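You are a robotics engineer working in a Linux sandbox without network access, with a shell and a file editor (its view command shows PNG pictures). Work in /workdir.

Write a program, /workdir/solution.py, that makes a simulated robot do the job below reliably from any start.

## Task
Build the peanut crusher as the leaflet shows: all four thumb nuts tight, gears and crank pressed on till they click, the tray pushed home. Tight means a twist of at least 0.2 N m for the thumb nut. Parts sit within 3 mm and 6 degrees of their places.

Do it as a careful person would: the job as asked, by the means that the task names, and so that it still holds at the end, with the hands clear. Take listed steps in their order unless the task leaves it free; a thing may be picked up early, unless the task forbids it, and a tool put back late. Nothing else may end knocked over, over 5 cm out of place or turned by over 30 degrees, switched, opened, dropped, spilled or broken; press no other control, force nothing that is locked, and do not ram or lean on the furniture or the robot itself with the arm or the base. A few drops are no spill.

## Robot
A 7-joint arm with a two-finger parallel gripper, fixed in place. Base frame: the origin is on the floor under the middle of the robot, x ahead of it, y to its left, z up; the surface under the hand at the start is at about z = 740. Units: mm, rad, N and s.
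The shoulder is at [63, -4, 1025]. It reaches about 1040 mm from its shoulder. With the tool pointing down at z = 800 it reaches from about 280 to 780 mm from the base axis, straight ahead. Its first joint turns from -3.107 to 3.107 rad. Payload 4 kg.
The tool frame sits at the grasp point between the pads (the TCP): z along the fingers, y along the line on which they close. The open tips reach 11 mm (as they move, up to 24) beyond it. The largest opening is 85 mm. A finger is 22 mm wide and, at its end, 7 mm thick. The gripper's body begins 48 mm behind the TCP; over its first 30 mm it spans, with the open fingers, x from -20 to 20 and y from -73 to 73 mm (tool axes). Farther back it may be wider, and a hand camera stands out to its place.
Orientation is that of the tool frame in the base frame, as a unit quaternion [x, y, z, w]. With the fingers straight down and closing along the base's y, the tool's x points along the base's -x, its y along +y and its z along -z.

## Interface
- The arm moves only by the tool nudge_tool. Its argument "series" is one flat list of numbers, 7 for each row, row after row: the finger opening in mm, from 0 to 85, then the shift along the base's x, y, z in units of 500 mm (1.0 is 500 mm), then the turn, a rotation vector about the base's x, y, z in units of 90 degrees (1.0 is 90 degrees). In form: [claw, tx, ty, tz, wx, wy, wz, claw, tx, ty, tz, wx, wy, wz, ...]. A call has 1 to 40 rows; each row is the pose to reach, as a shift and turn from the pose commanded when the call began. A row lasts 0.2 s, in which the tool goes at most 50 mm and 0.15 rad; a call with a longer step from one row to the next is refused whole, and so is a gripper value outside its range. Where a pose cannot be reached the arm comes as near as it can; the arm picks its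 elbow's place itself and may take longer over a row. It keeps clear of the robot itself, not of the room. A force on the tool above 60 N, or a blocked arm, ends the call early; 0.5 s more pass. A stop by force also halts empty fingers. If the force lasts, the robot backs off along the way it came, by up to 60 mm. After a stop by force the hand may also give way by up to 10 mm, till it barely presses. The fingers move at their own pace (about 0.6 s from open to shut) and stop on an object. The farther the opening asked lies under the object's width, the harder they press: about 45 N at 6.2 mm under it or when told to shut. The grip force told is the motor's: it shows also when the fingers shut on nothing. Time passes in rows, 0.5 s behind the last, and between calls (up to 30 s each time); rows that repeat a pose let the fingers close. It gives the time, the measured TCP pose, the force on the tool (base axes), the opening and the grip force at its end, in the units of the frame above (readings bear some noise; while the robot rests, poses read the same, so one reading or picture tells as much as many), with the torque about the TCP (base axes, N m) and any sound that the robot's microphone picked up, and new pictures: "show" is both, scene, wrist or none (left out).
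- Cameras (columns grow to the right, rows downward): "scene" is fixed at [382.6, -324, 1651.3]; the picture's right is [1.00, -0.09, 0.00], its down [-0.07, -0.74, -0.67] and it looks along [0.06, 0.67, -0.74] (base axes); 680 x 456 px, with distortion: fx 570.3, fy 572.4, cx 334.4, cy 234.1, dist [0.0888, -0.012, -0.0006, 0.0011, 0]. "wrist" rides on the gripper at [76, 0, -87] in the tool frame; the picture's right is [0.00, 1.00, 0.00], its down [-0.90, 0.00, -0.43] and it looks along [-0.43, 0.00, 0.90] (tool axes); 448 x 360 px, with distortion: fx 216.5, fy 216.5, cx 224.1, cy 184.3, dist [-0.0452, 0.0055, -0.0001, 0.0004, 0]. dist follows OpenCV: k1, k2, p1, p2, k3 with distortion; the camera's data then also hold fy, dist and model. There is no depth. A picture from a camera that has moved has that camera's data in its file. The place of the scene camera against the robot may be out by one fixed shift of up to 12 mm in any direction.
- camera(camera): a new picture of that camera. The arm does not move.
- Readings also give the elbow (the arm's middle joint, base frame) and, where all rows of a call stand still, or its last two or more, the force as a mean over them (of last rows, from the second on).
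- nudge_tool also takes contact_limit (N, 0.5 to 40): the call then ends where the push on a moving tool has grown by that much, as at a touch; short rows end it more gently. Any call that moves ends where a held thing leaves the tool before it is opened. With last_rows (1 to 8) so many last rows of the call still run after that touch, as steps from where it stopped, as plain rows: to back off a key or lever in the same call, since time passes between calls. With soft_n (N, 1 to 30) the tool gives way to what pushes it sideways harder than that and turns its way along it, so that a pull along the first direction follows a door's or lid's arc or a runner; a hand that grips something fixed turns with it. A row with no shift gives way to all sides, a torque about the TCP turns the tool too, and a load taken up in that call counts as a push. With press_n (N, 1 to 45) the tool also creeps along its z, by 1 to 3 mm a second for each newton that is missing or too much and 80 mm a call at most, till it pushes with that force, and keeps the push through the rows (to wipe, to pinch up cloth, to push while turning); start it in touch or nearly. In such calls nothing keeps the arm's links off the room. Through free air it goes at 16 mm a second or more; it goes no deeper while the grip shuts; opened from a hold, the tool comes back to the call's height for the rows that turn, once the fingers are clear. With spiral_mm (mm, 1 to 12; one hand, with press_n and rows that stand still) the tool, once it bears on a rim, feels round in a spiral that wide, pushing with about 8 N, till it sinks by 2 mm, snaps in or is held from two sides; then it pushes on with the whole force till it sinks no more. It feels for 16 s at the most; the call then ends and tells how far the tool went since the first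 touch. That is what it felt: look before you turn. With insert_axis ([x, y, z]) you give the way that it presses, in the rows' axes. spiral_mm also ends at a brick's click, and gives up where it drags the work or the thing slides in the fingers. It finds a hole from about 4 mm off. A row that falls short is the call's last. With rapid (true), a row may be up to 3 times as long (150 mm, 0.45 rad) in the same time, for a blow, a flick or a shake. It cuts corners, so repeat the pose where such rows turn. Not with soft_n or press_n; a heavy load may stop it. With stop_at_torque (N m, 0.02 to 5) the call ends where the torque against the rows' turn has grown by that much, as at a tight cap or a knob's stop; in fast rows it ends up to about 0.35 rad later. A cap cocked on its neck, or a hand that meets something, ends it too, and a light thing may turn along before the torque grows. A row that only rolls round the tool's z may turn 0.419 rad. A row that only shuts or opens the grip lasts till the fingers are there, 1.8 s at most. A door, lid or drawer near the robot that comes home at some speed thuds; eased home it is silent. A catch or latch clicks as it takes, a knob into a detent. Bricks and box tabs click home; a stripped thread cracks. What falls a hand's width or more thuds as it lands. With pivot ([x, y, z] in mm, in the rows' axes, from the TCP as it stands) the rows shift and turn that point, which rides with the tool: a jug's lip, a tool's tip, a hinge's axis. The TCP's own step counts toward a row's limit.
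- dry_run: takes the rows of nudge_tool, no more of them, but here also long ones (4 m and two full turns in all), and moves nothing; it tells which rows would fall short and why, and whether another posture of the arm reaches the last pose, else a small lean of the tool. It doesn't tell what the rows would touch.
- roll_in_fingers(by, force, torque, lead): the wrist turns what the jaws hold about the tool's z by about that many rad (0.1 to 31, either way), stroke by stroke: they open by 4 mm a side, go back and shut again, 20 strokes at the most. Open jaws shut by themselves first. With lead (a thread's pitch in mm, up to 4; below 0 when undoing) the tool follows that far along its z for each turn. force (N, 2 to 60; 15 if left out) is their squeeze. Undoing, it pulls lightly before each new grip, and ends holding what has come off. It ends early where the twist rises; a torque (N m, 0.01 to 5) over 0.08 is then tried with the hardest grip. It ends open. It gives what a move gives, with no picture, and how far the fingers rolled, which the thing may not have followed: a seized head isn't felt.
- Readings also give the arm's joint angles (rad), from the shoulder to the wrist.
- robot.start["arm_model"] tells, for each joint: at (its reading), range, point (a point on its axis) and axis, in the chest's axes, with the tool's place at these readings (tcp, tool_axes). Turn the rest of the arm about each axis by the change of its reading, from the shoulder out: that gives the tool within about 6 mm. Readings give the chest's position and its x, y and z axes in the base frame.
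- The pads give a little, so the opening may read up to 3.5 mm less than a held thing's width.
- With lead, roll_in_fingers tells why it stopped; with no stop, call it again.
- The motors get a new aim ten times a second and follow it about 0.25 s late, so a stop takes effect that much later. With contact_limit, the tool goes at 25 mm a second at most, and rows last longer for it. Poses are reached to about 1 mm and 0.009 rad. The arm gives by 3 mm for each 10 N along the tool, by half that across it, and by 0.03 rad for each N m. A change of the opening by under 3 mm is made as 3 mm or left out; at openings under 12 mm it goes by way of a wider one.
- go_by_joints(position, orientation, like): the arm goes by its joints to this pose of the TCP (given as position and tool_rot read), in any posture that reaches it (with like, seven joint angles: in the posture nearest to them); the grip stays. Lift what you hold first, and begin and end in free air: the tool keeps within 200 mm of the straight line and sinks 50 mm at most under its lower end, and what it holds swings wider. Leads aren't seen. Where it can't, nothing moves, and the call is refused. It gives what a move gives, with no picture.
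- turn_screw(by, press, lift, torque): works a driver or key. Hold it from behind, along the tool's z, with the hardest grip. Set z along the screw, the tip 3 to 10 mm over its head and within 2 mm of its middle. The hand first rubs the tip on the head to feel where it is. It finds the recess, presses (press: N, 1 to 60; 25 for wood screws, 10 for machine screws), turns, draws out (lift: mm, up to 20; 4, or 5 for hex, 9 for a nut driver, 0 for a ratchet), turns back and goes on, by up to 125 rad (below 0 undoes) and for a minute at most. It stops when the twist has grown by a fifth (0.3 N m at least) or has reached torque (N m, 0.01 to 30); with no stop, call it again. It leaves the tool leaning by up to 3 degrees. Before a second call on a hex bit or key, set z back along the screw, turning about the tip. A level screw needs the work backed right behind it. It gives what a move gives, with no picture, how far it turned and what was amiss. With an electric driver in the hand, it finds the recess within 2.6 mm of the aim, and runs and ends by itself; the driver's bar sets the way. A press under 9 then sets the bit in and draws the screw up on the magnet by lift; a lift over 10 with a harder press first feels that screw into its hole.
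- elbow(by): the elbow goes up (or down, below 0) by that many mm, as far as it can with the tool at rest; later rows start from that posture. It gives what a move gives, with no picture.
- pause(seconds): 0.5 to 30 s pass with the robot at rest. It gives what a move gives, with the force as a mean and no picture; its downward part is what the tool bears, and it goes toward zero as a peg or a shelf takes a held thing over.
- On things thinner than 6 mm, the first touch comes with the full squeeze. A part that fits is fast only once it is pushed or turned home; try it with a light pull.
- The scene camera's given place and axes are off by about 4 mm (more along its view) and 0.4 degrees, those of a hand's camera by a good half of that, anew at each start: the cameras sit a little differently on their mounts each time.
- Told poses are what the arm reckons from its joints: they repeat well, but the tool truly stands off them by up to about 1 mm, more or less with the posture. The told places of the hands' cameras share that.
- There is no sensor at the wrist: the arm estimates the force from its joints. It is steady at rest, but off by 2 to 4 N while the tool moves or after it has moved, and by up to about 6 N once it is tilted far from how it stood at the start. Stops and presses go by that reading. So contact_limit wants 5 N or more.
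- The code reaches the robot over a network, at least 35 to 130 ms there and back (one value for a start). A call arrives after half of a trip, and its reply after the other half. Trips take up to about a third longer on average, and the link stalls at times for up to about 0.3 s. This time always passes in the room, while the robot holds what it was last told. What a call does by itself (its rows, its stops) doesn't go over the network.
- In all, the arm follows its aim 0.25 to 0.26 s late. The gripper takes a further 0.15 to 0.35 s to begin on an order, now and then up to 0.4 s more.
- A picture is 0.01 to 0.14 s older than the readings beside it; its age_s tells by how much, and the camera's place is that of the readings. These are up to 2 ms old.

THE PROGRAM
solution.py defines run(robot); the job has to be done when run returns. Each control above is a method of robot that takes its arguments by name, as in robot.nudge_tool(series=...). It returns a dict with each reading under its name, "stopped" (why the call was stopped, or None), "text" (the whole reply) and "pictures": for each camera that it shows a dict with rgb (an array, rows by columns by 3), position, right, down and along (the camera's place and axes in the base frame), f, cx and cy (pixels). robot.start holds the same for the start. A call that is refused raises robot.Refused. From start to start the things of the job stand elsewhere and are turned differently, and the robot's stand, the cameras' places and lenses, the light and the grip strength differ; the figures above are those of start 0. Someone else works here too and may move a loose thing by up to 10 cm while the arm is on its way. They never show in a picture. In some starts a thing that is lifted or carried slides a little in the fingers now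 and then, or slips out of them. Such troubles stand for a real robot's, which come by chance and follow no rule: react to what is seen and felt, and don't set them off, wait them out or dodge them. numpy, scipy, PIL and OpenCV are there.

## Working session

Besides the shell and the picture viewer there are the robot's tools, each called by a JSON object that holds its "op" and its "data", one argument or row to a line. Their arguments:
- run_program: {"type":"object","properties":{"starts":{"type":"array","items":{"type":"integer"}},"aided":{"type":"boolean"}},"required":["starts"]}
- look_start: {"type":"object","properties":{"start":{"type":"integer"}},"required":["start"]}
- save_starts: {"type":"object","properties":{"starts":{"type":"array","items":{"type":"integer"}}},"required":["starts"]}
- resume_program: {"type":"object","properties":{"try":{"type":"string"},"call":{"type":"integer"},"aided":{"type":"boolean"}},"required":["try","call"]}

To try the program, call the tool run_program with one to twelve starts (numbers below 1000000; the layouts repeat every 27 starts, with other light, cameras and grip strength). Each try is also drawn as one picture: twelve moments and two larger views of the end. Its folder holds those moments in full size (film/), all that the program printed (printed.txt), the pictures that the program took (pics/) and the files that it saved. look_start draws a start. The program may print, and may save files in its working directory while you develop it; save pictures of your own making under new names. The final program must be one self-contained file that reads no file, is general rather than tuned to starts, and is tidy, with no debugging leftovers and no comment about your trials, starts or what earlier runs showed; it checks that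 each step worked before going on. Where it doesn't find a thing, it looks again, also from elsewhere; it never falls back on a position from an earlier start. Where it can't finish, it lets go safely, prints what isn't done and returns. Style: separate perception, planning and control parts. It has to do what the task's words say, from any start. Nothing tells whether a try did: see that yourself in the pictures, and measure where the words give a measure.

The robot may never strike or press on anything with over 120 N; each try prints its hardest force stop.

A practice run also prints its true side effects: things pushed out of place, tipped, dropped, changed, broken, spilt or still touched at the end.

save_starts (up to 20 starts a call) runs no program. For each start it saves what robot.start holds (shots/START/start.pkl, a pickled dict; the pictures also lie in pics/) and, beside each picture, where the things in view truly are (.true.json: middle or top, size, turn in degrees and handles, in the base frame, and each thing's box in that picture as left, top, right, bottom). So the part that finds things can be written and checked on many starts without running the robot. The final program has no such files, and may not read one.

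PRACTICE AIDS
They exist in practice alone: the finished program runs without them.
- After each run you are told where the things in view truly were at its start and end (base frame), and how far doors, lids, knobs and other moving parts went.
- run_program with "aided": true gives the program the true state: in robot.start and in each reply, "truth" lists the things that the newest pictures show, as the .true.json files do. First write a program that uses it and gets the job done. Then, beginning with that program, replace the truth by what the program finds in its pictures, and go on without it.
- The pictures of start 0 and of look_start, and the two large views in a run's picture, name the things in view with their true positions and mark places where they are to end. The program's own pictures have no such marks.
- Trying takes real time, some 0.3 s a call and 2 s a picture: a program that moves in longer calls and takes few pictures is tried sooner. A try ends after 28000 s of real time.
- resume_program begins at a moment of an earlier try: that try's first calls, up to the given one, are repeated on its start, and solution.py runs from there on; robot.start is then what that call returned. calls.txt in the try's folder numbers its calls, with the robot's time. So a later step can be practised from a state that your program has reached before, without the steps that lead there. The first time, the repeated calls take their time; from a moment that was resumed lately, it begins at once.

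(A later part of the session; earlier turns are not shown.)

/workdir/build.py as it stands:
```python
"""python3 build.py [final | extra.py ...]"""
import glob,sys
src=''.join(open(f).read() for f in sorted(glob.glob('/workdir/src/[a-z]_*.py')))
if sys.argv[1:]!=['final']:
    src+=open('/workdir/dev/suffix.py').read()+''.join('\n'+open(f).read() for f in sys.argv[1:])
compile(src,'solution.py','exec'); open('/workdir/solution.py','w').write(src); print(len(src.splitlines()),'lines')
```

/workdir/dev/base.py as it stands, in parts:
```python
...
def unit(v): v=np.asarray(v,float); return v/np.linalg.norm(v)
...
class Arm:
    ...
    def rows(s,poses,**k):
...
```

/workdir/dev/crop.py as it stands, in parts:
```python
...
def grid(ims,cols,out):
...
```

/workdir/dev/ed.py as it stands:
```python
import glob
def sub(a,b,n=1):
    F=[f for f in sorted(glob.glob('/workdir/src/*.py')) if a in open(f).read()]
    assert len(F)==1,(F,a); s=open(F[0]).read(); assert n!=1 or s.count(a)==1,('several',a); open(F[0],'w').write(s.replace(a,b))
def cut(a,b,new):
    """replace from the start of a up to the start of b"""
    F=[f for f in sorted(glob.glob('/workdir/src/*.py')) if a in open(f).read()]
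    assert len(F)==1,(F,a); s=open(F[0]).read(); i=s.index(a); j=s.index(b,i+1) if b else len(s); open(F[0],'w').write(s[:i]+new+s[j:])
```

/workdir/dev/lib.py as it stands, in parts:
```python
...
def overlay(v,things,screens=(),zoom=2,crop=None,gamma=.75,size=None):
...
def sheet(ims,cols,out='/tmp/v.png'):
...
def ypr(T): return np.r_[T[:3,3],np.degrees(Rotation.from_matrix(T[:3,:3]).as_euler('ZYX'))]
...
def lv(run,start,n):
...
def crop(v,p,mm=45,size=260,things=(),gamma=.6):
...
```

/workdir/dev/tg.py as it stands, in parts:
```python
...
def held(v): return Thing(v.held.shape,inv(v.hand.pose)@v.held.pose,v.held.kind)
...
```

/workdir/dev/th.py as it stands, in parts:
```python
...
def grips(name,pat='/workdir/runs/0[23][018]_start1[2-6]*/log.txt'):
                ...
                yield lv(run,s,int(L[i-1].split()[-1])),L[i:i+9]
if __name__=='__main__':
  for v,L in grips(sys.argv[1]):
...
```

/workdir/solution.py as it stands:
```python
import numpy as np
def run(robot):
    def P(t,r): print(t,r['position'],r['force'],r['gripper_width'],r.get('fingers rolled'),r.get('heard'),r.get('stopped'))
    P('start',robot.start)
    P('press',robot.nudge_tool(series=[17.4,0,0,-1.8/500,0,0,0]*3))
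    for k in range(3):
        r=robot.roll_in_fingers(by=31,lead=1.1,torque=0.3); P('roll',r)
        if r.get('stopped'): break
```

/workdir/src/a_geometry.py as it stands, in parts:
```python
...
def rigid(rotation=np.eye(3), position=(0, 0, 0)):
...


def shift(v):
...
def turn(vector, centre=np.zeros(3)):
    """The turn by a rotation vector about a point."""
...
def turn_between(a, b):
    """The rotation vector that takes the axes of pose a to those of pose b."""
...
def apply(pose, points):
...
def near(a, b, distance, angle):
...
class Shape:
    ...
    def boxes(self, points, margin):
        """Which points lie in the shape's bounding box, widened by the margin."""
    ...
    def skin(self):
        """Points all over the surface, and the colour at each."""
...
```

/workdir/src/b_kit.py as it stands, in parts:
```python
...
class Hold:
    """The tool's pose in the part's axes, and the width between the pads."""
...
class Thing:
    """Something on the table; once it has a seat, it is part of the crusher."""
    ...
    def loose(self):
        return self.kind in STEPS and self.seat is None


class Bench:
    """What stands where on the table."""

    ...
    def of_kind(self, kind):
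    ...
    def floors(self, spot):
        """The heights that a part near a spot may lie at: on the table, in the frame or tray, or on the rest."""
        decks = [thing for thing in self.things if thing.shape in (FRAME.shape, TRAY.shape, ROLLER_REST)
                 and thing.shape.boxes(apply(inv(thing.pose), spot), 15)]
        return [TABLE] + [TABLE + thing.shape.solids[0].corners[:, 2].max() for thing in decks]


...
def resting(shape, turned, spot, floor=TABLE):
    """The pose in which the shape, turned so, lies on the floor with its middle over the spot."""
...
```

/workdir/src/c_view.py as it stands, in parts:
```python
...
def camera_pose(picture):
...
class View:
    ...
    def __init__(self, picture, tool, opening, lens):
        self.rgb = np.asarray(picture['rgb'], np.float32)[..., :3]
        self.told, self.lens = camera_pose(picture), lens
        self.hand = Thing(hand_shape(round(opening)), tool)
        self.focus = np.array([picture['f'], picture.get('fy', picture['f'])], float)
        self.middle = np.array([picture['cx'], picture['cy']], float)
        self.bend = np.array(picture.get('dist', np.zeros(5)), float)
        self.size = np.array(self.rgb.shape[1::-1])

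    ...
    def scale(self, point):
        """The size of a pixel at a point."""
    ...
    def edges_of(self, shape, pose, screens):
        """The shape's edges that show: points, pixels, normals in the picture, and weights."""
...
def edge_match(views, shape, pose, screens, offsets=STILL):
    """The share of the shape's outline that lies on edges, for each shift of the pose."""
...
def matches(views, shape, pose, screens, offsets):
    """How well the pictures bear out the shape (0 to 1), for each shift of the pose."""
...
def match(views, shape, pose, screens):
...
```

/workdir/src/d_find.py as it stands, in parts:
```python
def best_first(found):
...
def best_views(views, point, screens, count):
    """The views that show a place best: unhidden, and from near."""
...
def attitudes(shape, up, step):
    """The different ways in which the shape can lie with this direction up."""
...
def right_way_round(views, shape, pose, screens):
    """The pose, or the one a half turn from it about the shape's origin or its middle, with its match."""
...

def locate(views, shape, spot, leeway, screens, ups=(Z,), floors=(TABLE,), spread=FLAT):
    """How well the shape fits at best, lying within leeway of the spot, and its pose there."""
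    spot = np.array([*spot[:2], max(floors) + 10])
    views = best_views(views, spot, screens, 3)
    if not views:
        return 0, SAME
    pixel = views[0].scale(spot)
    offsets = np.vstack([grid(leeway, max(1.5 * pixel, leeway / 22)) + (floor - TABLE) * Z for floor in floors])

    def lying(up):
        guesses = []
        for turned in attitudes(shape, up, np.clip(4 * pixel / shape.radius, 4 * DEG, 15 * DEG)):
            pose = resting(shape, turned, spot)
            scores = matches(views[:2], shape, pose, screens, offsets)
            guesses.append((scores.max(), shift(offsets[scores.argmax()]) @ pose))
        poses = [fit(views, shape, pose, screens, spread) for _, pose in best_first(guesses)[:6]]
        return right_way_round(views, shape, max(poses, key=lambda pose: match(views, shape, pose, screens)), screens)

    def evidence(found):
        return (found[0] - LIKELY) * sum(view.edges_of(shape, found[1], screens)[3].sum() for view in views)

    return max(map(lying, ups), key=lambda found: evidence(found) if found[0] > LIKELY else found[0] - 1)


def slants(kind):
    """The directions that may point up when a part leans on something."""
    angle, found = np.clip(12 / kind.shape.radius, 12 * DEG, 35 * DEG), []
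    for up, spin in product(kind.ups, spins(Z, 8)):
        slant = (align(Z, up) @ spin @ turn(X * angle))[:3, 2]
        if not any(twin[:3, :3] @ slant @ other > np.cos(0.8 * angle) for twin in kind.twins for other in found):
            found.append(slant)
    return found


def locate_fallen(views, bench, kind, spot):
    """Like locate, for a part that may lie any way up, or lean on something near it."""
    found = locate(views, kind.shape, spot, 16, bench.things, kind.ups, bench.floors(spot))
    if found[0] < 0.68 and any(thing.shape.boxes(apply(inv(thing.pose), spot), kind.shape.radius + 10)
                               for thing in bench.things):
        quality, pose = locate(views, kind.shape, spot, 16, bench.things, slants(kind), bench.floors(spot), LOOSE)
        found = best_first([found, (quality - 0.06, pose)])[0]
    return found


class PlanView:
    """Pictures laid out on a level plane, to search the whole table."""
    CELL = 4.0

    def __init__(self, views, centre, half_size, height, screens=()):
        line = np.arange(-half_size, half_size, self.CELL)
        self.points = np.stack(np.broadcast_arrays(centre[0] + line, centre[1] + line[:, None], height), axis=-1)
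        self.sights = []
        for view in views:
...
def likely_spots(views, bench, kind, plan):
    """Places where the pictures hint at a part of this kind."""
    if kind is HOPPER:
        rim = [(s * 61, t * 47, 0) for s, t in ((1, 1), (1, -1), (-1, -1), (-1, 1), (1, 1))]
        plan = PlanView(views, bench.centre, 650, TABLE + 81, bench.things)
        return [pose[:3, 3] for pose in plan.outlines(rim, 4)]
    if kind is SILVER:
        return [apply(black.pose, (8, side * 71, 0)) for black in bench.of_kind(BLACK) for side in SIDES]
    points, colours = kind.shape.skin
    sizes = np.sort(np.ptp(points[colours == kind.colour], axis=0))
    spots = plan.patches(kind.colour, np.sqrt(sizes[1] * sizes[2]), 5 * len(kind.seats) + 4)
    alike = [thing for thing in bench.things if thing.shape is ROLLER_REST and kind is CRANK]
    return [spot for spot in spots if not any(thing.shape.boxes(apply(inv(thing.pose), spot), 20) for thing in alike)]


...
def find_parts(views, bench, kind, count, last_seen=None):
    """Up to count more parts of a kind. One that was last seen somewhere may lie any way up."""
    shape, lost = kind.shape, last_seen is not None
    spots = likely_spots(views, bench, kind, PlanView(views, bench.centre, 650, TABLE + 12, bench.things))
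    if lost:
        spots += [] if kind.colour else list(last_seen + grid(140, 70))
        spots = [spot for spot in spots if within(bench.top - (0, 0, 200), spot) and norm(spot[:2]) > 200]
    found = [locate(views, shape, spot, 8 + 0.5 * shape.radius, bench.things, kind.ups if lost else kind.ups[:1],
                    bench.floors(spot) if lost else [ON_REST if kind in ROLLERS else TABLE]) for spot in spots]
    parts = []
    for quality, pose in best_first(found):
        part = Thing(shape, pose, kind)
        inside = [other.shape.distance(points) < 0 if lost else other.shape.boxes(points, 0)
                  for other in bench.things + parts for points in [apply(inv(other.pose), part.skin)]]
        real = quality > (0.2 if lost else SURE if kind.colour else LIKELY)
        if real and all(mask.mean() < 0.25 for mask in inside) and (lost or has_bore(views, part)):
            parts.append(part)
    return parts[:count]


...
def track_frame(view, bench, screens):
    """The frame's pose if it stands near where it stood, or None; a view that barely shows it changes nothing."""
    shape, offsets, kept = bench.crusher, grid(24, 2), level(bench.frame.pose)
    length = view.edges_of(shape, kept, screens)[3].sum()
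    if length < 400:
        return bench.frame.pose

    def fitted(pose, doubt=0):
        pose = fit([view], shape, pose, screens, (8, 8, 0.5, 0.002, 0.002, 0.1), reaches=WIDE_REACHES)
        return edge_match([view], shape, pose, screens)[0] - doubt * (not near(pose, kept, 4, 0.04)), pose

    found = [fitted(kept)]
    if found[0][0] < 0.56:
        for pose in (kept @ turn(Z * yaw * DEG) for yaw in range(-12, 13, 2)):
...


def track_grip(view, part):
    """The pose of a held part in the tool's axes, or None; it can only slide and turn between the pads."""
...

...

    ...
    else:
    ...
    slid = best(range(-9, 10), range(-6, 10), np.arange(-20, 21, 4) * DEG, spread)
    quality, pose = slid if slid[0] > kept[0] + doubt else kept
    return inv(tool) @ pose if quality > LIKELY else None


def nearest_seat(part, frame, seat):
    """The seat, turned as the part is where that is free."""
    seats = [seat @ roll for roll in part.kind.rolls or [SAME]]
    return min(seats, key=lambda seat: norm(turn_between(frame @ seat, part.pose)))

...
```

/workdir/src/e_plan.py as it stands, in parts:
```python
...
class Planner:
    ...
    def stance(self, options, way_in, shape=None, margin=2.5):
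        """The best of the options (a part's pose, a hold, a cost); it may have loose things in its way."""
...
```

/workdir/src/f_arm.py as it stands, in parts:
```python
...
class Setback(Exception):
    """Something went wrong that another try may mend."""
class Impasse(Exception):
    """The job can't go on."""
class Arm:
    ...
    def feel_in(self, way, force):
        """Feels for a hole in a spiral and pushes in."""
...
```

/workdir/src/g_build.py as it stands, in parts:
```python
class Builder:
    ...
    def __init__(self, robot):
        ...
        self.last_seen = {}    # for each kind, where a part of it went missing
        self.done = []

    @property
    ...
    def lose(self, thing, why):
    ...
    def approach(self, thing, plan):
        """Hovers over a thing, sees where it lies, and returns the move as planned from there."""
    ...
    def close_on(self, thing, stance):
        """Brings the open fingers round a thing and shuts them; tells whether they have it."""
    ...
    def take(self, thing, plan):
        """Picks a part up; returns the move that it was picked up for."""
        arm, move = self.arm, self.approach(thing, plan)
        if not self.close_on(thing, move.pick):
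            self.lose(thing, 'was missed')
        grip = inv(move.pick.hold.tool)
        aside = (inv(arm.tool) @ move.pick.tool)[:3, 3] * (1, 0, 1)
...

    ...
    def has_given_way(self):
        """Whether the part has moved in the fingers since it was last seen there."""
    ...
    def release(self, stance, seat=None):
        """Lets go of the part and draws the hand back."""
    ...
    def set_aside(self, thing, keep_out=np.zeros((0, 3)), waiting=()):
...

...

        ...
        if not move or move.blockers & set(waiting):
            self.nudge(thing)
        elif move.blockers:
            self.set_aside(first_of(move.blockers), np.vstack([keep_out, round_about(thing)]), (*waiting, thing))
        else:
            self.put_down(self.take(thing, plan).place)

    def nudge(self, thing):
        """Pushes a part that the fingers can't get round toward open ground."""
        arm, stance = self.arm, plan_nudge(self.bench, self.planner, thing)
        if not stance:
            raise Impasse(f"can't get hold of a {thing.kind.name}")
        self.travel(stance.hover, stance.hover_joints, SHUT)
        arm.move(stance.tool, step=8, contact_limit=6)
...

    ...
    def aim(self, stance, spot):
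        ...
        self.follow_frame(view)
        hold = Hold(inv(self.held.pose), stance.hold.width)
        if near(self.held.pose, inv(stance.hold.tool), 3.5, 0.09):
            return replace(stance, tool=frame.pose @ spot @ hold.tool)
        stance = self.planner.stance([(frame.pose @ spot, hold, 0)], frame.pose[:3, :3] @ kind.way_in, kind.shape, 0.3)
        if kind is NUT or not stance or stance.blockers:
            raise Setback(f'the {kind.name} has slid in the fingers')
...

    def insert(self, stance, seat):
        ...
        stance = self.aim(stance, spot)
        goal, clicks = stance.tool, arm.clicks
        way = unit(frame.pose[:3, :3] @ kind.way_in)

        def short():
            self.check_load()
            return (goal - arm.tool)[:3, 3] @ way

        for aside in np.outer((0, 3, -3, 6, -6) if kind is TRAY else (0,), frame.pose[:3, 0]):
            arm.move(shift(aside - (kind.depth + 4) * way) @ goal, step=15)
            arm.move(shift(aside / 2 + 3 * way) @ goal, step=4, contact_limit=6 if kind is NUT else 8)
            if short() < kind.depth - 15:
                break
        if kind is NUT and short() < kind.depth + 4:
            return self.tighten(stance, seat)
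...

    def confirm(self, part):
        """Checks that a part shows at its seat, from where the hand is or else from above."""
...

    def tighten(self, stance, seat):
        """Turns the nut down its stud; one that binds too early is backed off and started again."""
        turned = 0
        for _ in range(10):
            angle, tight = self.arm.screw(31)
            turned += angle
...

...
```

```bash
cd /workdir/dev && grep -c "" ../src/g_build.py && grep -n "close_on crank" -A6 ../runs/031_start158/log.txt | sed -n 8,40p | sed -E 's/ St\(.*//' | cut -c1-220; grep -n "close_on crank" ../runs/031_start158/log.txt | sed -n 2,4p | cut -c1-300
```

```text
478
--
646:  > close_on crank@[591.1, 147.5, 761.0, -57.8, 14.9, 0.9]
647-   #375 t1391 4r o38 d[0.5, 5.8, -38.7] err[0.2, -0.1, -0.5]  p[607.1, 120.9, 802.3] F[0.7, -1.0, 0.5] w37.6 q[0.0, 0.9, -0.2, 1.3, -0.1, 1.1, -1.1]
648-   #376 t1393 5r o38 d[-3.8, 6.8, -28.9] err[-0.6, -0.0, -0.6] {'contact_limit': 10} p[602.5, 127.8, 773.2] F[0.2, -2.0, 2.0] w37.6 q[0.0, 1.0, -0.2, 1.3, -0.1, 1.0, -1.0]
649-   #377 t1395 4r o13 d[0.0, 0.0, 0.0] err[0.4, -0.4, 1.0]  p[603.4, 127.4, 774.7] F[0.4, -1.4, 2.4] w12.8 q[0.0, 1.0, -0.2, 1.3, -0.1, 1.0, -1.0]
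650-   #378 t1397 4r o38 d[0.0, 0.0, 0.0] err[0.2, 0.1, -0.0]  p[603.3, 127.8, 773.9] F[0.5, -1.0, 0.2] w38.0 q[0.0, 1.0, -0.2, 1.3, -0.1, 1.0, -1.0]
651-   #379 t1398 5r o38 d[8.7, -15.8, 67.6] err[-0.0, 0.0, 0.1]  p[611.8, 112.0, 841.7] F[1.0, -1.5, 0.7] w38.0 q[-0.0, 0.9, -0.2, 1.2, -0.1, 1.2, -1.0]
652-  < close_on False (0.0s) 
--
690:   > close_on crank@[589.2, 147.7, 759.5, -57.2, 14.4, 1.6]
691-    #404 t1477 4r o38 d[-0.7, 6.6, -38.1] err[-0.2, 0.5, 0.4]  p[604.6, 121.6, 800.3] F[0.8, -1.6, 0.2] w38.4 q[0.0, 0.9, -0.1, 1.3, -0.2, 1.1, -1.0]
692-    #405 t1479 5r o38 d[-4.1, 7.8, -28.7] err[0.1, 0.9, -0.3] {'contact_limit': 10} p[600.8, 129.9, 771.0] F[2.1, -2.8, -0.1] w38.4 q[0.0, 1.0, -0.1, 1.3, -0.2, 1.0, -1.0]
693-    #406 t1481 4r o13 d[0.0, 0.0, 0.0] err[1.1, -0.4, 2.9]  p[601.8, 128.7, 774.1] F[0.4, -2.7, 5.0] w14.1 q[0.0, 1.0, -0.1, 1.3, -0.2, 1.0, -1.0]
694-    #407 t1483 4r o38 d[0.0, 0.0, 0.0] err[0.0, -0.1, -0.3]  p[601.8, 128.6, 773.8] F[2.4, -0.8, 0.4] w38.4 q[0.0, 1.0, -0.1, 1.3, -0.2, 1.0, -1.0]
695-    #408 t1485 5r o38 d[9.6, -18.6, 66.6] err[-0.9, 0.4, -2.3]  p[610.5, 110.5, 838.3] F[1.1, -2.4, -0.2] w38.4 q[-0.0, 0.9, -0.1, 1.2, -0.2, 1.2, -1.0]
696-   < close_on False (0.0s) 
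--
732:  > close_on crank@[588.3, 147.3, 761.2, -56.1, 17.2, 0.4]
733-   #434 t1562 4r o38 d[-3.4, 4.9, -38.1] err[-0.3, -0.0, -0.5]  p[605.8, 120.2, 801.2] F[2.4, 0.1, -0.6] w37.6 q[0.0, 0.9, -0.1, 1.2, -0.2, 1.1, -1.0]
734-   #435 t1564 5r o38 d[-4.7, 7.5, -28.6] err[-0.0, -0.2, -0.7] {'contact_limit': 10} p[601.3, 127.5, 772.4] F[2.8, -0.3, 0.9] w37.6 q[0.0, 1.0, -0.1, 1.3, -0.2, 1.0, -1.0]
735-   #436 t1565 4r o13 d[0.0, 0.0, 0.0] err[1.0, -0.4, 1.5]  p[602.3, 127.3, 774.4] F[2.1, -1.8, 2.9] w10.5 q[0.0, 1.0, -0.1, 1.3, -0.2, 1.0, -1.0]
736-   #437 t1567 4r o38 d[0.0, 0.0, 0.0] err[-1.1, 0.0, -1.9]  p[601.2, 127.3, 772.5] F[1.8, -0.3, 0.0] w38.4 q[0.0, 1.0, -0.1, 1.3, -0.2, 1.0, -1.0]
737-   #438 t1569 5r o38 d[11.0, -17.3, 66.9] err[0.6, 0.3, 0.7]  p[612.8, 110.3, 840.1] F[1.8, -1.4, -0.7] w38.4 q[-0.0, 0.9, -0.1, 1.2, -0.2, 1.2, -1.0]
738-  < close_on False (0.0s) 
--
772:  > close_on crank@[587.3, 145.3, 764.1, -56.2, 17.7, -1.2]
773-   #463 t1642 4r o38 d[-1.8, 5.2, -38.2] err[0.1, 0.2, -0.2]  p[606.4, 118.8, 804.2] F[1.7, -1.0, 1.1] w38.4 q[0.0, 1.0, -0.1, 1.2, -0.2, 1.2, -1.0]
774-   #464 t1644 5r o38 d[-5.6, 7.2, -28.5] err[0.3, 0.0, -0.0] {'contact_limit': 10} p[601.0, 125.9, 775.8] F[0.9, -1.2, -0.1] w38.4 q[0.0, 1.0, -0.1, 1.2, -0.2, 1.1, -1.0]
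775-   #465 t1646 4r o13 d[0.0, 0.0, 0.0] err[0.2, -0.1, 0.1]  p[601.0, 125.8, 775.9] F[0.9, -1.3, 0.0] w12.4 q[0.0, 1.0, -0.1, 1.2, -0.2, 1.1, -1.0]
776-   #466 t1648 4r o38 d[0.0, 0.0, 0.0] err[0.2, -0.1, 0.1]  p[601.0, 125.8, 775.9] F[1.0, -1.3, -0.1] w38.4 q[0.0, 1.0, -0.1, 1.2, -0.2, 1.1, -1.0]
777-   #467 t1649 5r o38 d[13.0, -16.8, 66.8] err[0.0, 0.0, 0.3]  p[613.9, 109.1, 842.9] F[1.7, 0.7, -0.2] w38.4 q[0.0, 0.9, -0.1, 1.1, -0.2, 1.3, -1.0]
778-  < close_on False (0.0s) 
--
646:  > close_on crank@[591.1, 147.5, 761.0, -57.8, 14.9, 0.9] St([603.1, 127.8, 773.8, -57.8, 14.9, -179.1] q[0.1, 0.9, 0.0, 1.3, -0.3, 1.1, -1.0] o38 c0.6 b[])
690:   > close_on crank@[589.2, 147.7, 759.5, -57.2, 14.4, 1.6] St([600.7, 129.0, 771.3, -57.1, 17.2, -178.4] q[0.1, 0.9, 0.0, 1.3, -0.3, 1.1, -0.9] o38 c0.9 b[])
732:  > close_on crank@[588.3, 147.3, 761.2, -56.1, 17.2, 0.4] St([601.3, 127.7, 773.1, -56.1, 17.2, -179.6] q[0.1, 0.9, 0.0, 1.3, -0.3, 1.1, -0.9] o38 c0.6 b[])
```

```bash
cd /workdir/dev && python3 - <<'EOF'
exec(open('lib.py').read())
ims=[]
for n in (65,66,69,70,71):
    v=lv(31,158,n); C=[t for t in v.bench.things if t.kind is CRANK and t.loose]
    ims.append(crop(v,(605,150,760),70,330,C))
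    print(n,[ (t['name'],t['centre'],t.get('yaw'),t.get('size')) for t in v.truth if 'crank' in t['name']])
sheet(ims,3)
EOF
```

```text
65 []
66 []
69 []
70 []
71 []
```

View /tmp/v.png

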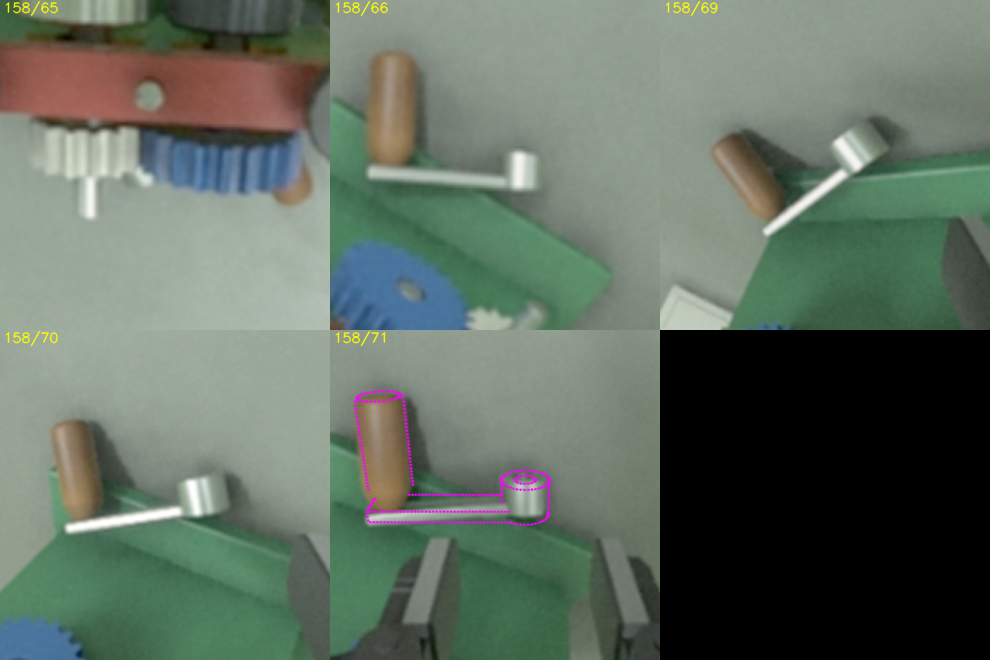

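```bash
cd /workdir/dev && python3 - <<'EOF'
exec(open('lib.py').read())
V={n:lv(31,158,n) for n in (66,67,68,69,70,71)}
for n,v in V.items(): print(n,v.eye)
b=V[70].bench
ims=[]
for S in ((69,70),(66,69,70),(66,69,71)):
    t=time.time(); q,p=locate_fallen([V[n] for n in S],b,CRANK,np.array([612,150,750.]))
    T=Thing(CRANK.shape,p,CRANK); print(S,q,ypr(p),'low',T.skin[:,2].min(),'hub',apply(p,(8,0,0)),time.time()-t)
    ims+=[crop(V[n],(605,150,760),60,300,[T]) for n in (66,69,71)]
sheet(ims,3)
EOF
```

```text
66 [ 653.42   69.84 1027.85]
67 [ 610.77  290.87 1043.45]
68 [ 682.13   21.22 1043.94]
69 [499.1   47.48 879.78]
70 [537.27  34.68 899.63]
71 [649.36  25.29 911.32]
(69, 70) 0.4479966881221981 [589.52 152.47 761.52 -63.67  15.72   1.14] low 739.9392733670941 hub [592.94 145.57 759.35] 17.69960927963257
(66, 69, 70) 0.5097522364453786 [589.74 152.83 761.44 -63.89  16.82   1.79] low 739.5875605525026 hub [593.11 145.96 759.13] 20.834790468215942
(66, 69, 71) 0.5148219870764201 [589.7  152.51 761.96 -63.59  17.72   2.05] low 739.621442836581 hub [593.09 145.68 759.53] 21.065780639648438
```

View /tmp/v.png

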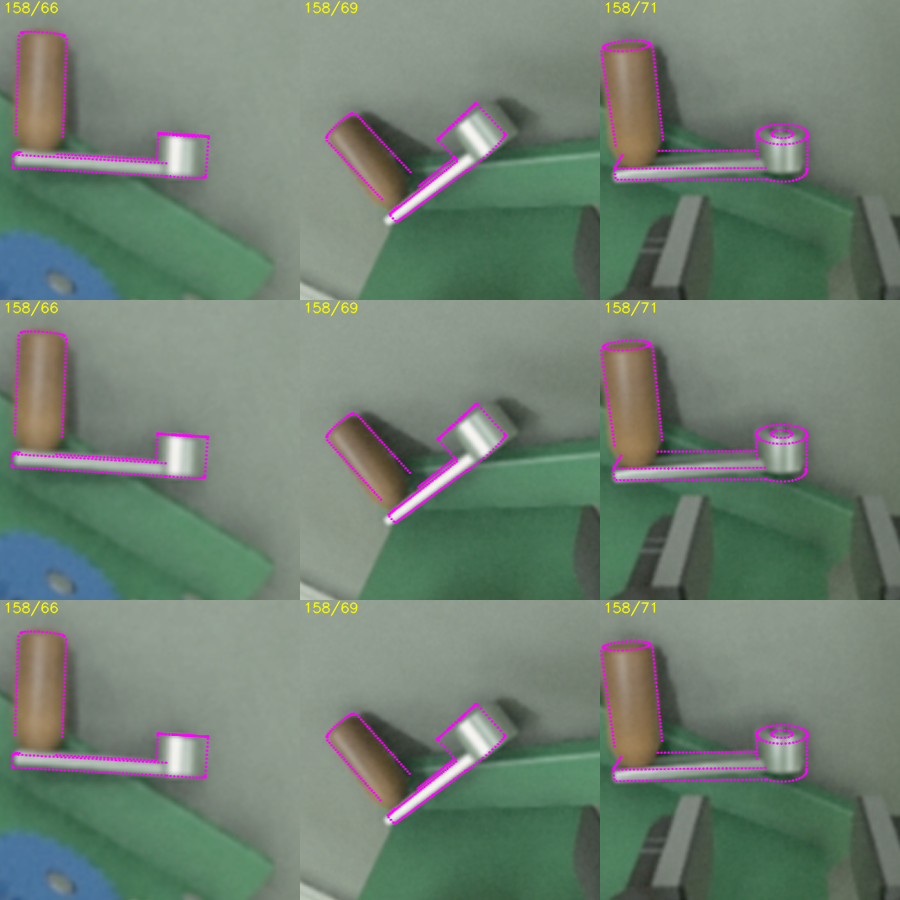

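```bash
cd /workdir/dev && python3 - <<'EOF'
exec(open('lib.py').read())
V={n:lv(31,158,n) for n in (66,67,68,69,70,71)}
b=V[70].bench
p0=rigid(Rotation.from_euler('ZYX',(-63.67,15.72,1.14),degrees=True).as_matrix(),(589.52,152.47,761.52))
def polish(views,shape,pose,screens):
    for _ in range(2):
        c=apply(pose,shape.centre)
        seeds=[pose]+[turn(s*a*12*DEG,c)@pose for a in (X,Y) for s in SIDES]+[shift(s*6*unit(views[0].eye-c))@pose for s in SIDES]
        poses=[fit(views,shape,p,screens,LOOSE,reaches=WIDE_REACHES) for p in seeds]
        q,pose=best_first((match(views,shape,p,screens),p) for p in poses)[0]
    return q,pose
ims=[]
for S in ((69,70),(66,69,70),(66,69,71)):
    t=time.time(); q,p=polish([V[n] for n in S],CRANK.shape,p0,b.things)
    T=Thing(CRANK.shape,p,CRANK); print(S,q,ypr(p),'low',T.skin[:,2].min(),'hub',apply(p,(8,0,0)),time.time()-t)
    ims+=[crop(V[n],(605,150,760),60,300,[T]) for n in (66,69,71)]
sheet(ims,3)
EOF
```

```text
(69, 70) 0.6701257343466988 [592.43 153.64 764.07 -63.84  24.8    2.34] low 736.4385568618884 hub [595.63 147.12 760.71] 1.1788835525512695
(66, 69, 70) 0.6733709290860547 [590.27 150.88 766.81 -63.53  22.47   0.74] low 739.5032852248565 hub [593.56 144.26 763.76] 1.61838698387146
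(66, 69, 71) 0.7027920236479124 [589.68 156.56 752.95 -63.41  21.76  15.92] low 737.7938477889039 hub [593.01 149.92 749.99] 1.5904767513275146
```

View /tmp/v.png

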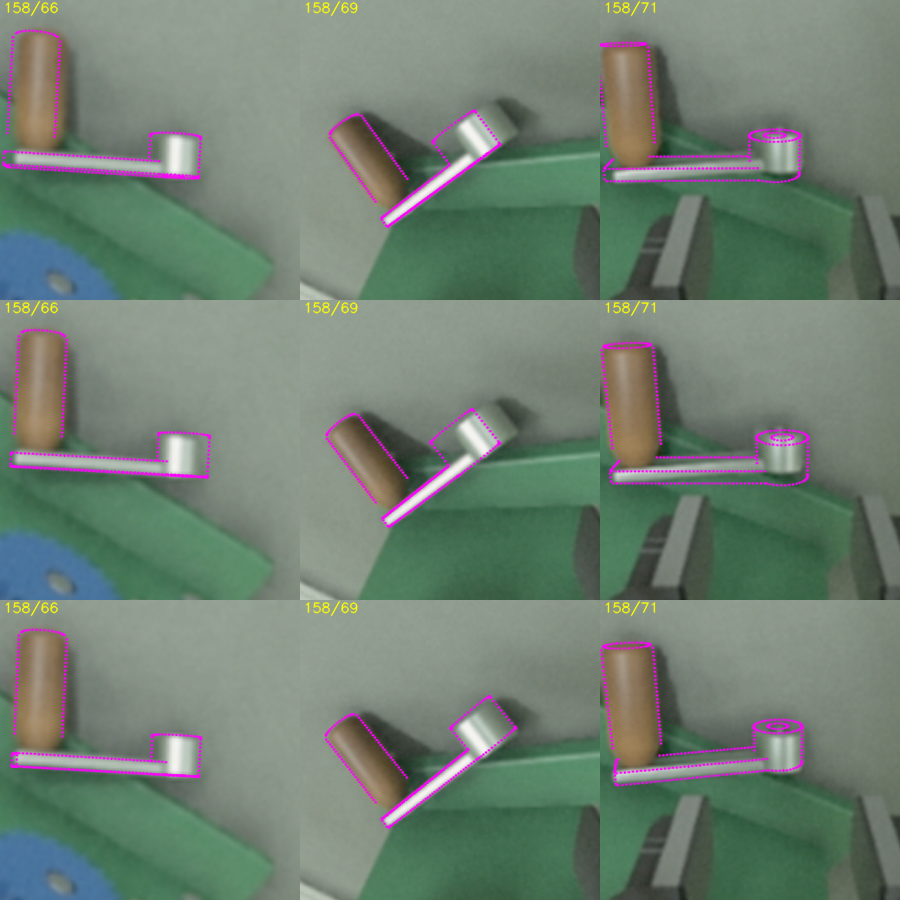

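```bash
cd /workdir/dev && cat tl.py | head -30; python3 - <<'EOF'
exec(open('lib.py').read())
V={n:lv(31,158,n) for n in (66,67,68,69,70,71)}
b=V[70].bench
p0=rigid(Rotation.from_euler('ZYX',(-63.67,15.72,1.14),degrees=True).as_matrix(),(589.52,152.47,761.52))
def settle(views,shape,pose,screens):
    c=apply(pose,shape.centre); floor=apply(pose,shape.corners)[:,2].min(); offsets=grid(9,1.5); G=[]
    for tilt,yaw in product(grid(24,8),(-5,0,5)):
        p=resting(shape,turn((tilt+yaw*Z)*DEG)@pose,c,floor); s=matches(views,shape,p,screens,offsets); G.append((s.max(),shift(offsets[s.argmax()])@p))
    poses=[fit(views,shape,p,screens,LOOSE) for _,p in best_first(G)[:6]]
    return best_first((match(views,shape,p,screens),p) for p in poses)[0]
for S in ((69,70),(66,69,70),(66,69,71),(69,70,67),(69,70,68)):
    t=time.time(); q,p=settle([V[n] for n in S],CRANK.shape,p0,b.things)
    T=Thing(CRANK.shape,p,CRANK); print(S,q,ypr(p),'low',T.skin[:,2].min(),'hub',apply(p,(8,0,0)),time.time()-t)
EOF
```

```text
exec(open('lib.py').read())
import re,collections
R=collections.defaultdict(list)
for f in sorted(glob.glob('/workdir/runs/031_start*/log.txt')):
    L=open(f).read().split('\n'); run,s=int(f[14:17]),int(f[23:26]); step=''
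    for i,l in enumerate(L):
        if l.startswith('> '): step=l.split('[')[0][2:]
        if '< track_frame' in l:
            n=next(int(x.split()[-1]) for x in L[i::-1] if x.strip().startswith('view')); v=lv(run,s,n)
            ln=v.edges_of(v.bench.crusher,v.bench.frame.pose,[v.held] if v.held else [])[3].sum(); q=re.search(r' q (\S+)',l)
            R[step,bool(v.held)].append((ln,float(q.group(1)) if q else 0))
for k,r in R.items():
    r=np.array(r); print(k,len(r),np.percentile(r[:,0],[0,20,50,100]).round(),np.percentile(r[:,1],[0,20,50,100]))
(69, 70) 0.6595468026571218 [589.01 157.83 753.57 -64.29  22.52  16.3 ] low 738.2546350766161 hub [592.22 151.17 750.5 ] 1.2755000591278076
(66, 69, 70) 0.663828807382147 [589.93 157.56 752.44 -65.28  20.13  14.83] low 737.626855366855 hub [593.07 150.74 749.69] 1.7536206245422363
(66, 69, 71) 0.7204651834948159 [589.74 157.01 754.4  -63.86  24.86  16.14] low 738.659453515829 hub [592.94 150.49 751.04] 1.8184733390808105
(69, 70, 67) 0.6595468026571218 [589.01 157.83 753.57 -64.29  22.52  16.3 ] low 738.2546350766161 hub [592.22 151.17 750.5 ] 1.6540298461914062
(69, 70, 68) 0.6974300418132583 [589.59 158.38 752.99 -64.33  25.02  18.11] low 737.1845012631481 hub [592.73 151.85 749.6 ] 1.79154634475708
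```

```bash
cd /workdir/dev && cp -r ../src ../cands/src_031 && python3 - <<'EOF'
from ed import *
# ---- perception: shared best_fit, settle
cut('def locate(views, shape, spot', 'def slants(', '''def best_fit(views, shape, poses, offsets, screens, spread):
    """Shifts each pose to where it matches best and fits the likeliest; returns the best match and its pose."""
    guesses = []
    for pose in poses:
        scores = matches(views[:2], shape, pose, screens, offsets)
        guesses.append((scores.max(), shift(offsets[scores.argmax()]) @ pose))
    poses = [fit(views, shape, pose, screens, spread) for _, pose in best_first(guesses)[:6]]
    return best_first((match(views, shape, pose, screens), pose) for pose in poses)[0]


def locate(views, shape, spot, leeway, screens, ups=(Z,), floors=(TABLE,), spread=FLAT):
    """How well the shape fits at best, lying within leeway of the spot, and its pose there."""
    spot = np.array([*spot[:2], max(floors) + 10])
    views = best_views(views, spot, screens, 3)
    if not views:
        return 0, SAME
    pixel = views[0].scale(spot)
    offsets = np.vstack([grid(leeway, max(1.5 * pixel, leeway / 22)) + (floor - TABLE) * Z for floor in floors])

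    def lying(up):
        turns = attitudes(shape, up, np.clip(4 * pixel / shape.radius, 4 * DEG, 15 * DEG))
        pose = best_fit(views, shape, [resting(shape, turned, spot) for turned in turns], offsets, screens, spread)[1]
        return right_way_round(views, shape, pose, screens)

    def evidence(found):
        return (found[0] - LIKELY) * sum(view.edges_of(shape, found[1], screens)[3].sum() for view in views)

    return max(map(lying, ups), key=lambda found: evidence(found) if found[0] > LIKELY else found[0] - 1)


''')
cut('def locate_fallen(', 'class PlanView', '''def settle(views, shape, pose, screens):
    """Of the poses that lean somewhat otherwise on the same floor the best, with its match."""
    centre, floor = apply(pose, shape.centre), apply(pose, shape.corners)[:, 2].min()
    poses = [resting(shape, turn((tilt + yaw * Z) * DEG) @ pose, centre, floor)
             for tilt, yaw in product(grid(24, 8), (-5, 0, 5))]
    return best_fit(best_views(views, centre, screens, 3) or views, shape, poses, grid(9, 1.5), screens, LOOSE)


def locate_fallen(views, bench, kind, spot):
    """Like locate, for a part that may lie any way up, or lean on something near it."""
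    shape, floors = kind.shape, bench.floors(spot)
    found = locate(views, shape, spot, 16, bench.things, kind.ups, floors)
    if 0 < found[0] < 0.68 and any(thing.is_by(spot, shape.radius + 10) for thing in bench.things):
        leaning = locate(views, shape, spot, 16, bench.things, slants(kind), floors, LOOSE)
        quality, pose = best_first(settle(views, shape, pose, bench.things) for _, pose in (found, leaning))[0]
        found = best_first([found, (quality - 0.06, pose)])[0]
    return found


''')
sub('''        return self.kind in STEPS and self.seat is None
''','''        return self.kind in STEPS and self.seat is None

    def is_by(self, spot, margin):
        return self.shape.boxes(apply(inv(self.pose), spot), margin)
''')
sub('''        decks = [thing for thing in self.things if thing.shape in (FRAME.shape, TRAY.shape, ROLLER_REST)
                 and thing.shape.boxes(apply(inv(thing.pose), spot), 15)]''','''        decks = [thing for thing in self.things
                 if thing.shape in (FRAME.shape, TRAY.shape, ROLLER_REST) and thing.is_by(spot, 15)]''')
sub("if not any(thing.shape.boxes(apply(inv(thing.pose), spot), 20) for thing in alike)]","if not any(thing.is_by(spot, 20) for thing in alike)]")
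sub('''        spots += [] if kind.colour else list(last_seen + grid(140, 70))
''','''        alike = bench.of_kind(TRAY) if kind is CRANK else []
        spots = [spot for spot in spots if not any(thing.is_by(spot, 10) for thing in alike)]
        spots += list(last_seen + grid(0 if kind.colour else 140, 70))
''')
sub("    if length < 400:","    if length < 500:")
sub('''    quality, pose = slid if slid[0] > kept[0] + doubt else kept
    return inv(tool) @ pose if quality > LIKELY else None
''','''    quality, pose = slid if slid[0] > kept[0] + doubt else kept
    if view.opening < 6:    # a thin wall can also roll between the pads
        grip = inv(tool) @ pose
        poses = [fit([view], shape, tool @ turn(X * roll, 15 * Z) @ grip, (), (3, 0.4, 3, 0.1, 0.1, 0.03), tool,
                     WIDE_REACHES, apply(inv(grip), 15 * Z)) for roll in np.arange(-12, 13, 3) * DEG]
        quality, pose = best_first((edge_match([view], shape, pose, ())[0], pose) for pose in poses)[0]
    return inv(tool) @ pose if quality > LIKELY else None
''')
sub("        self.told, self.lens = camera_pose(picture), lens\n","        self.told, self.opening, self.lens = camera_pose(picture), opening, lens\n")
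# ---- control
sub('''        hold = Hold(inv(self.held.pose), stance.hold.width)
        if near(self.held.pose, inv(stance.hold.tool), 3.5, 0.09):
''','''        hold = Hold(inv(self.held.pose), stance.hold.width)
        if kind.axle is not None:
            hold.tool = turn(kind.axle * (kind.axle @ turn_between(hold.tool, stance.hold.tool))) @ hold.tool
        if near(hold.tool, stance.hold.tool, 3.5, 0.09):
''')
cut('''        if kind is NUT and short() < kind.depth + 4:''','''    def confirm(self''','''        if short() < kind.depth + 4:
            if kind is NUT:
                return self.tighten(stance, seat)
            for force in (11, 15, 19) if kind is CRANK else (11,):
                if is_on_line() and (short() > leeway or kind is CRANK and arm.clicks == clicks):
                    arm.feel_in(way, force)
        if short() > leeway or not is_on_line() or kind is CRANK and arm.clicks == clicks and self.has_given_way():
            self.go(shift(-max(kind.depth + 12 - short(), 10) * way) @ arm.tool, step=10)
            raise Setback(f'the {kind.name} does not go in')
        self.release(stance, seat)

''')
sub('''        goal, clicks = stance.tool, arm.clicks
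''','''        goal, clicks, leeway = stance.tool, arm.clicks, min(0.4 * kind.depth, 4.5)
''')
sub('''            return (goal - arm.tool)[:3, 3] @ way

''','''            return (goal - arm.tool)[:3, 3] @ way

        def is_on_line():
            return near(shift(max(short(), 0) * way) @ arm.tool, goal, 12, 0.2)

''')
sub('''        turned = 0
        for _ in range(10):
''','''        self.arm.rows([shift(-1.8 * Z) @ self.arm.aim] * 3)
        turned = 0
        for _ in range(10):
''')
sub('''        arm, move = self.arm, self.approach(thing, plan)
        if not self.close_on(thing, move.pick):
            self.lose(thing, 'was missed')
''','''        if self.misses == 2:
            self.misses = 0
            self.nudge(thing)
        arm, move = self.arm, self.approach(thing, plan)
        if not self.close_on(thing, move.pick):
            self.misses += 1
            self.lose(thing, 'was missed')
        self.misses = 0
''')
sub('''        self.done = []
''','''        self.misses = 0        # how often in a row the fingers have missed a part
        self.done = []
''')
sub('''            self.nudge(thing)
        elif move.blockers:
''','''            self.nudge(thing)
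            raise Impasse(f"can't get hold of a {thing.kind.name}")
        if move.blockers:
''')
sub('''        """Pushes a part that the fingers can't get round toward open ground."""''','''        """Pushes a part toward open ground, if that can be done; it has to be looked for then."""''')
sub('''        if not stance:
            raise Impasse(f"can't get hold of a {thing.kind.name}")
''','''        if not stance:
            return
''')
EOF
cd .. && python3 build.py && cd dev && python3 - <<'EOF'
exec(open('lib.py').read())
V={n:lv(31,158,n) for n in (69,70)}
t=time.time(); q,p=locate_fallen(list(V.values()),V[70].bench,CRANK,np.array([612,150,750.])); print(q,ypr(p),time.time()-t)
v=lv(31,156,66); h=Thing(v.held.shape,inv(v.hand.pose)@v.held.pose,v.held.kind); g=track_grip(v,h)
print(edge_match([v],h.shape,v.hand.pose@g,())[0],turn_between(h.pose,g)/DEG,(inv(g)-inv(h.pose))[:3,3])
sheet([overlay(v,[Thing(h.shape,v.hand.pose@g)],zoom=2)],1)
EOF
```

```text
2267 lines
0.6002122345503949 [588.98 157.79 753.63 -64.29  22.51  16.24] 19.930610418319702
0.6210522178534391 [-7.   -0.21 -0.99] [0.31 1.96 0.74]
```

View /tmp/v.png

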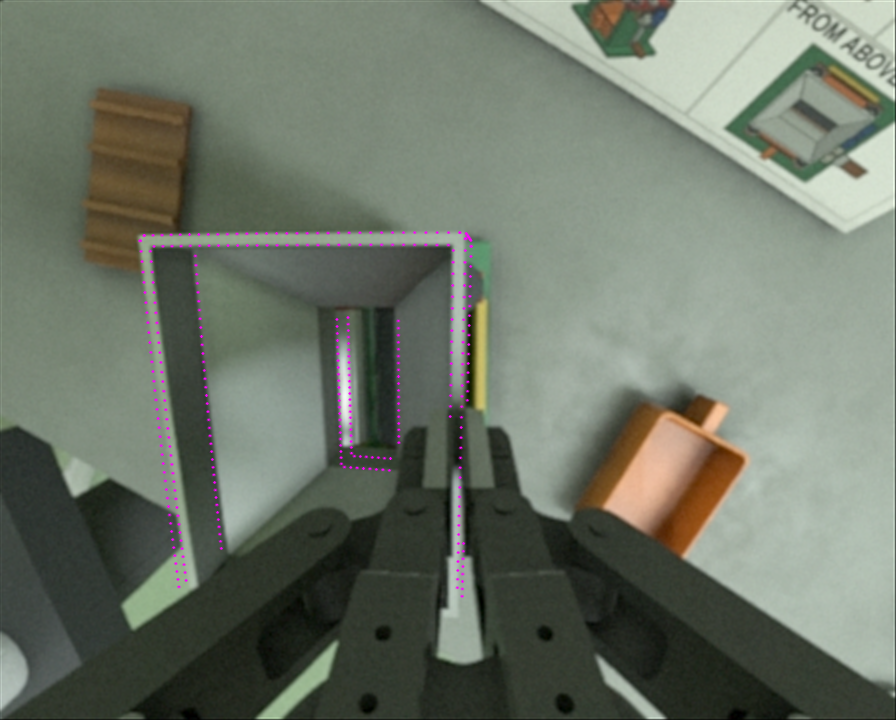

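```bash
cd /workdir/dev && python3 - <<'EOF'
from ed import *
sub("        if kind is NUT or not stance or stance.blockers:","        if kind in (NUT, HOPPER) or not stance or stance.blockers:")
EOF
python3 - <<'EOF'
import sys; sys.argv=['x']
src=open('th.py').read().split("if __name__")[0]; exec(src)
for v,L in grips('hopper'):
    h=Thing(v.held.shape,inv(v.hand.pose)@v.held.pose,v.held.kind); t=time.time(); g=track_grip(v,h)
    print(v.tag,'%.2f'%edge_match([v],h.shape,v.hand.pose@g,())[0],turn_between(h.pose,g)/DEG,(inv(g)-inv(h.pose))[:3,3],'origin',(g-h.pose)[:3,3],near(inv(g),inv(h.pose),3.5,.09),'%.1f'%(time.time()-t))
EOF
```

```text
128/68 0.74 [ 0.58  0.03 -0.  ] [ 0.02  0.33 -0.82] origin [ 0.04 -0.57 -0.34] True 0.5
129/66 0.81 [-1.92 -0.09 -0.25] [-0.83  0.37 -3.3 ] origin [-0.27  2.59 -1.9 ] True 0.4
130/75 0.76 [-1.49 -0.12 -0.2 ] [ 0.45 -0.24 -3.07] origin [ 0.11  2.5  -1.88] True 0.5
132/70 0.79 [1.73 0.01 0.47] [-0.43 -0.14 -3.8 ] origin [ 0.08 -2.73 -2.42] False 0.5
133/76 0.74 [1.1  0.26 0.09] [-0.13 -0.18 -2.54] origin [ 0.46 -1.86 -1.66] True 0.5
137/66 0.77 [0.52 0.21 0.34] [ 0.52  0.04 -1.27] origin [-0.48 -0.76 -0.84] True 0.5
138/79 0.77 [-1.45 -0.22  0.01] [ 0.04  0.28 -2.74] origin [-0.28  1.95 -1.56] True 0.5
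139/77 0.75 [-1.42 -0.13  0.02] [-0.09 -0.23 -2.65] origin [-0.26  2.39 -1.51] True 0.5
140/62 0.82 [-1.79  0.34 -0.31] [-0.34  0.15 -3.11] origin [ 0.73  2.67 -1.54] True 0.5
141/83 0.76 [ 0.57  0.17 -0.04] [ 0.48 -0.24 -1.61] origin [-0.19 -1.12 -1.15] True 0.5
142/80 0.77 [ 1.55  0.22 -0.03] [ 0.13  0.83 -2.72] origin [ 0.23 -1.55 -1.45] True 0.5
143/71 0.79 [ 1.18 -0.19  0.  ] [ 0.18  0.4  -1.96] origin [-0.47 -1.4  -1.  ] True 0.5
144/101 0.81 [ 1.88 -0.18  0.35] [-0.6   0.01 -3.31] origin [ 0.06 -2.86 -1.81] True 0.5
145/69 0.75 [0.92 0.35 0.35] [ 0.01 -0.02 -0.8 ] origin [ 0.46 -1.56  0.09] True 0.5
146/112 0.78 [-1.57 -0.31 -0.33] [ 0.16 -0.12 -3.63] origin [-0.57  2.47 -2.37] False 0.5
147/66 0.79 [ 1.56 -0.11  0.17] [-0.03  0.28 -3.24] origin [-0.26 -2.1  -1.98] True 0.5
148/71 0.73 [-0.23  0.2   0.21] [ 0.36 -0.17 -0.42] origin [ 0.84  0.54 -0.23] True 0.5
149/82 0.79 [ 1.32 -0.41 -0.17] [-0.28  0.2  -2.35] origin [-0.22 -1.83 -1.28] True 0.5
150/66 0.81 [ 1.26 -0.01  0.08] [-0.2  0.2 -2.7] origin [ 0.13 -1.72 -1.68] True 0.5
151/88 0.77 [-1.23 -0.1   0.09] [ 0.14  0.08 -3.25] origin [ 0.06  1.78 -2.25] True 0.5
152/73 0.72 [ 0.22  0.15 -0.18] [ 0.1   0.28 -1.29] origin [ 0.28 -0.06 -1.11] True 0.5
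152/76 0.72 [ 0.06  0.47 -0.21] [0.47 0.23 5.63] origin [0.48 0.14 5.69] False 0.5
153/78 0.82 [ 1.35 -0.2   0.02] [ 0.28  0.53 -2.65] origin [-0.6  -1.52 -1.55] True 0.5
154/65 0.84 [-2.03  0.08 -0.15] [-0.24  0.39 -3.43] origin [ 0.66  2.74 -1.72] True 0.4
155/75 0.75 [-0.31  0.12 -0.09] [0.17 0.01 0.49] origin [0.09 0.5  0.23] True 0.5
156/66 0.62 [-7.   -0.21 -0.99] [0.31 1.96 0.74] origin [-0.98  9.74  6.  ] False 0.4
157/70 0.81 [ 1.46 -0.16 -0.12] [-0.89  0.4  -4.08] origin [ 0.74 -1.78 -2.89] False 0.5
159/65 0.79 [-0.31 -0.09  0.31] [ 0.14 -0.16 -0.05] origin [-0.54  0.32 -0.31] True 0.5
160/67 0.81 [ 1.61 -0.16 -0.01] [ 0.06  0.27 -3.13] origin [-0.3  -2.19 -1.83] True 0.5
```

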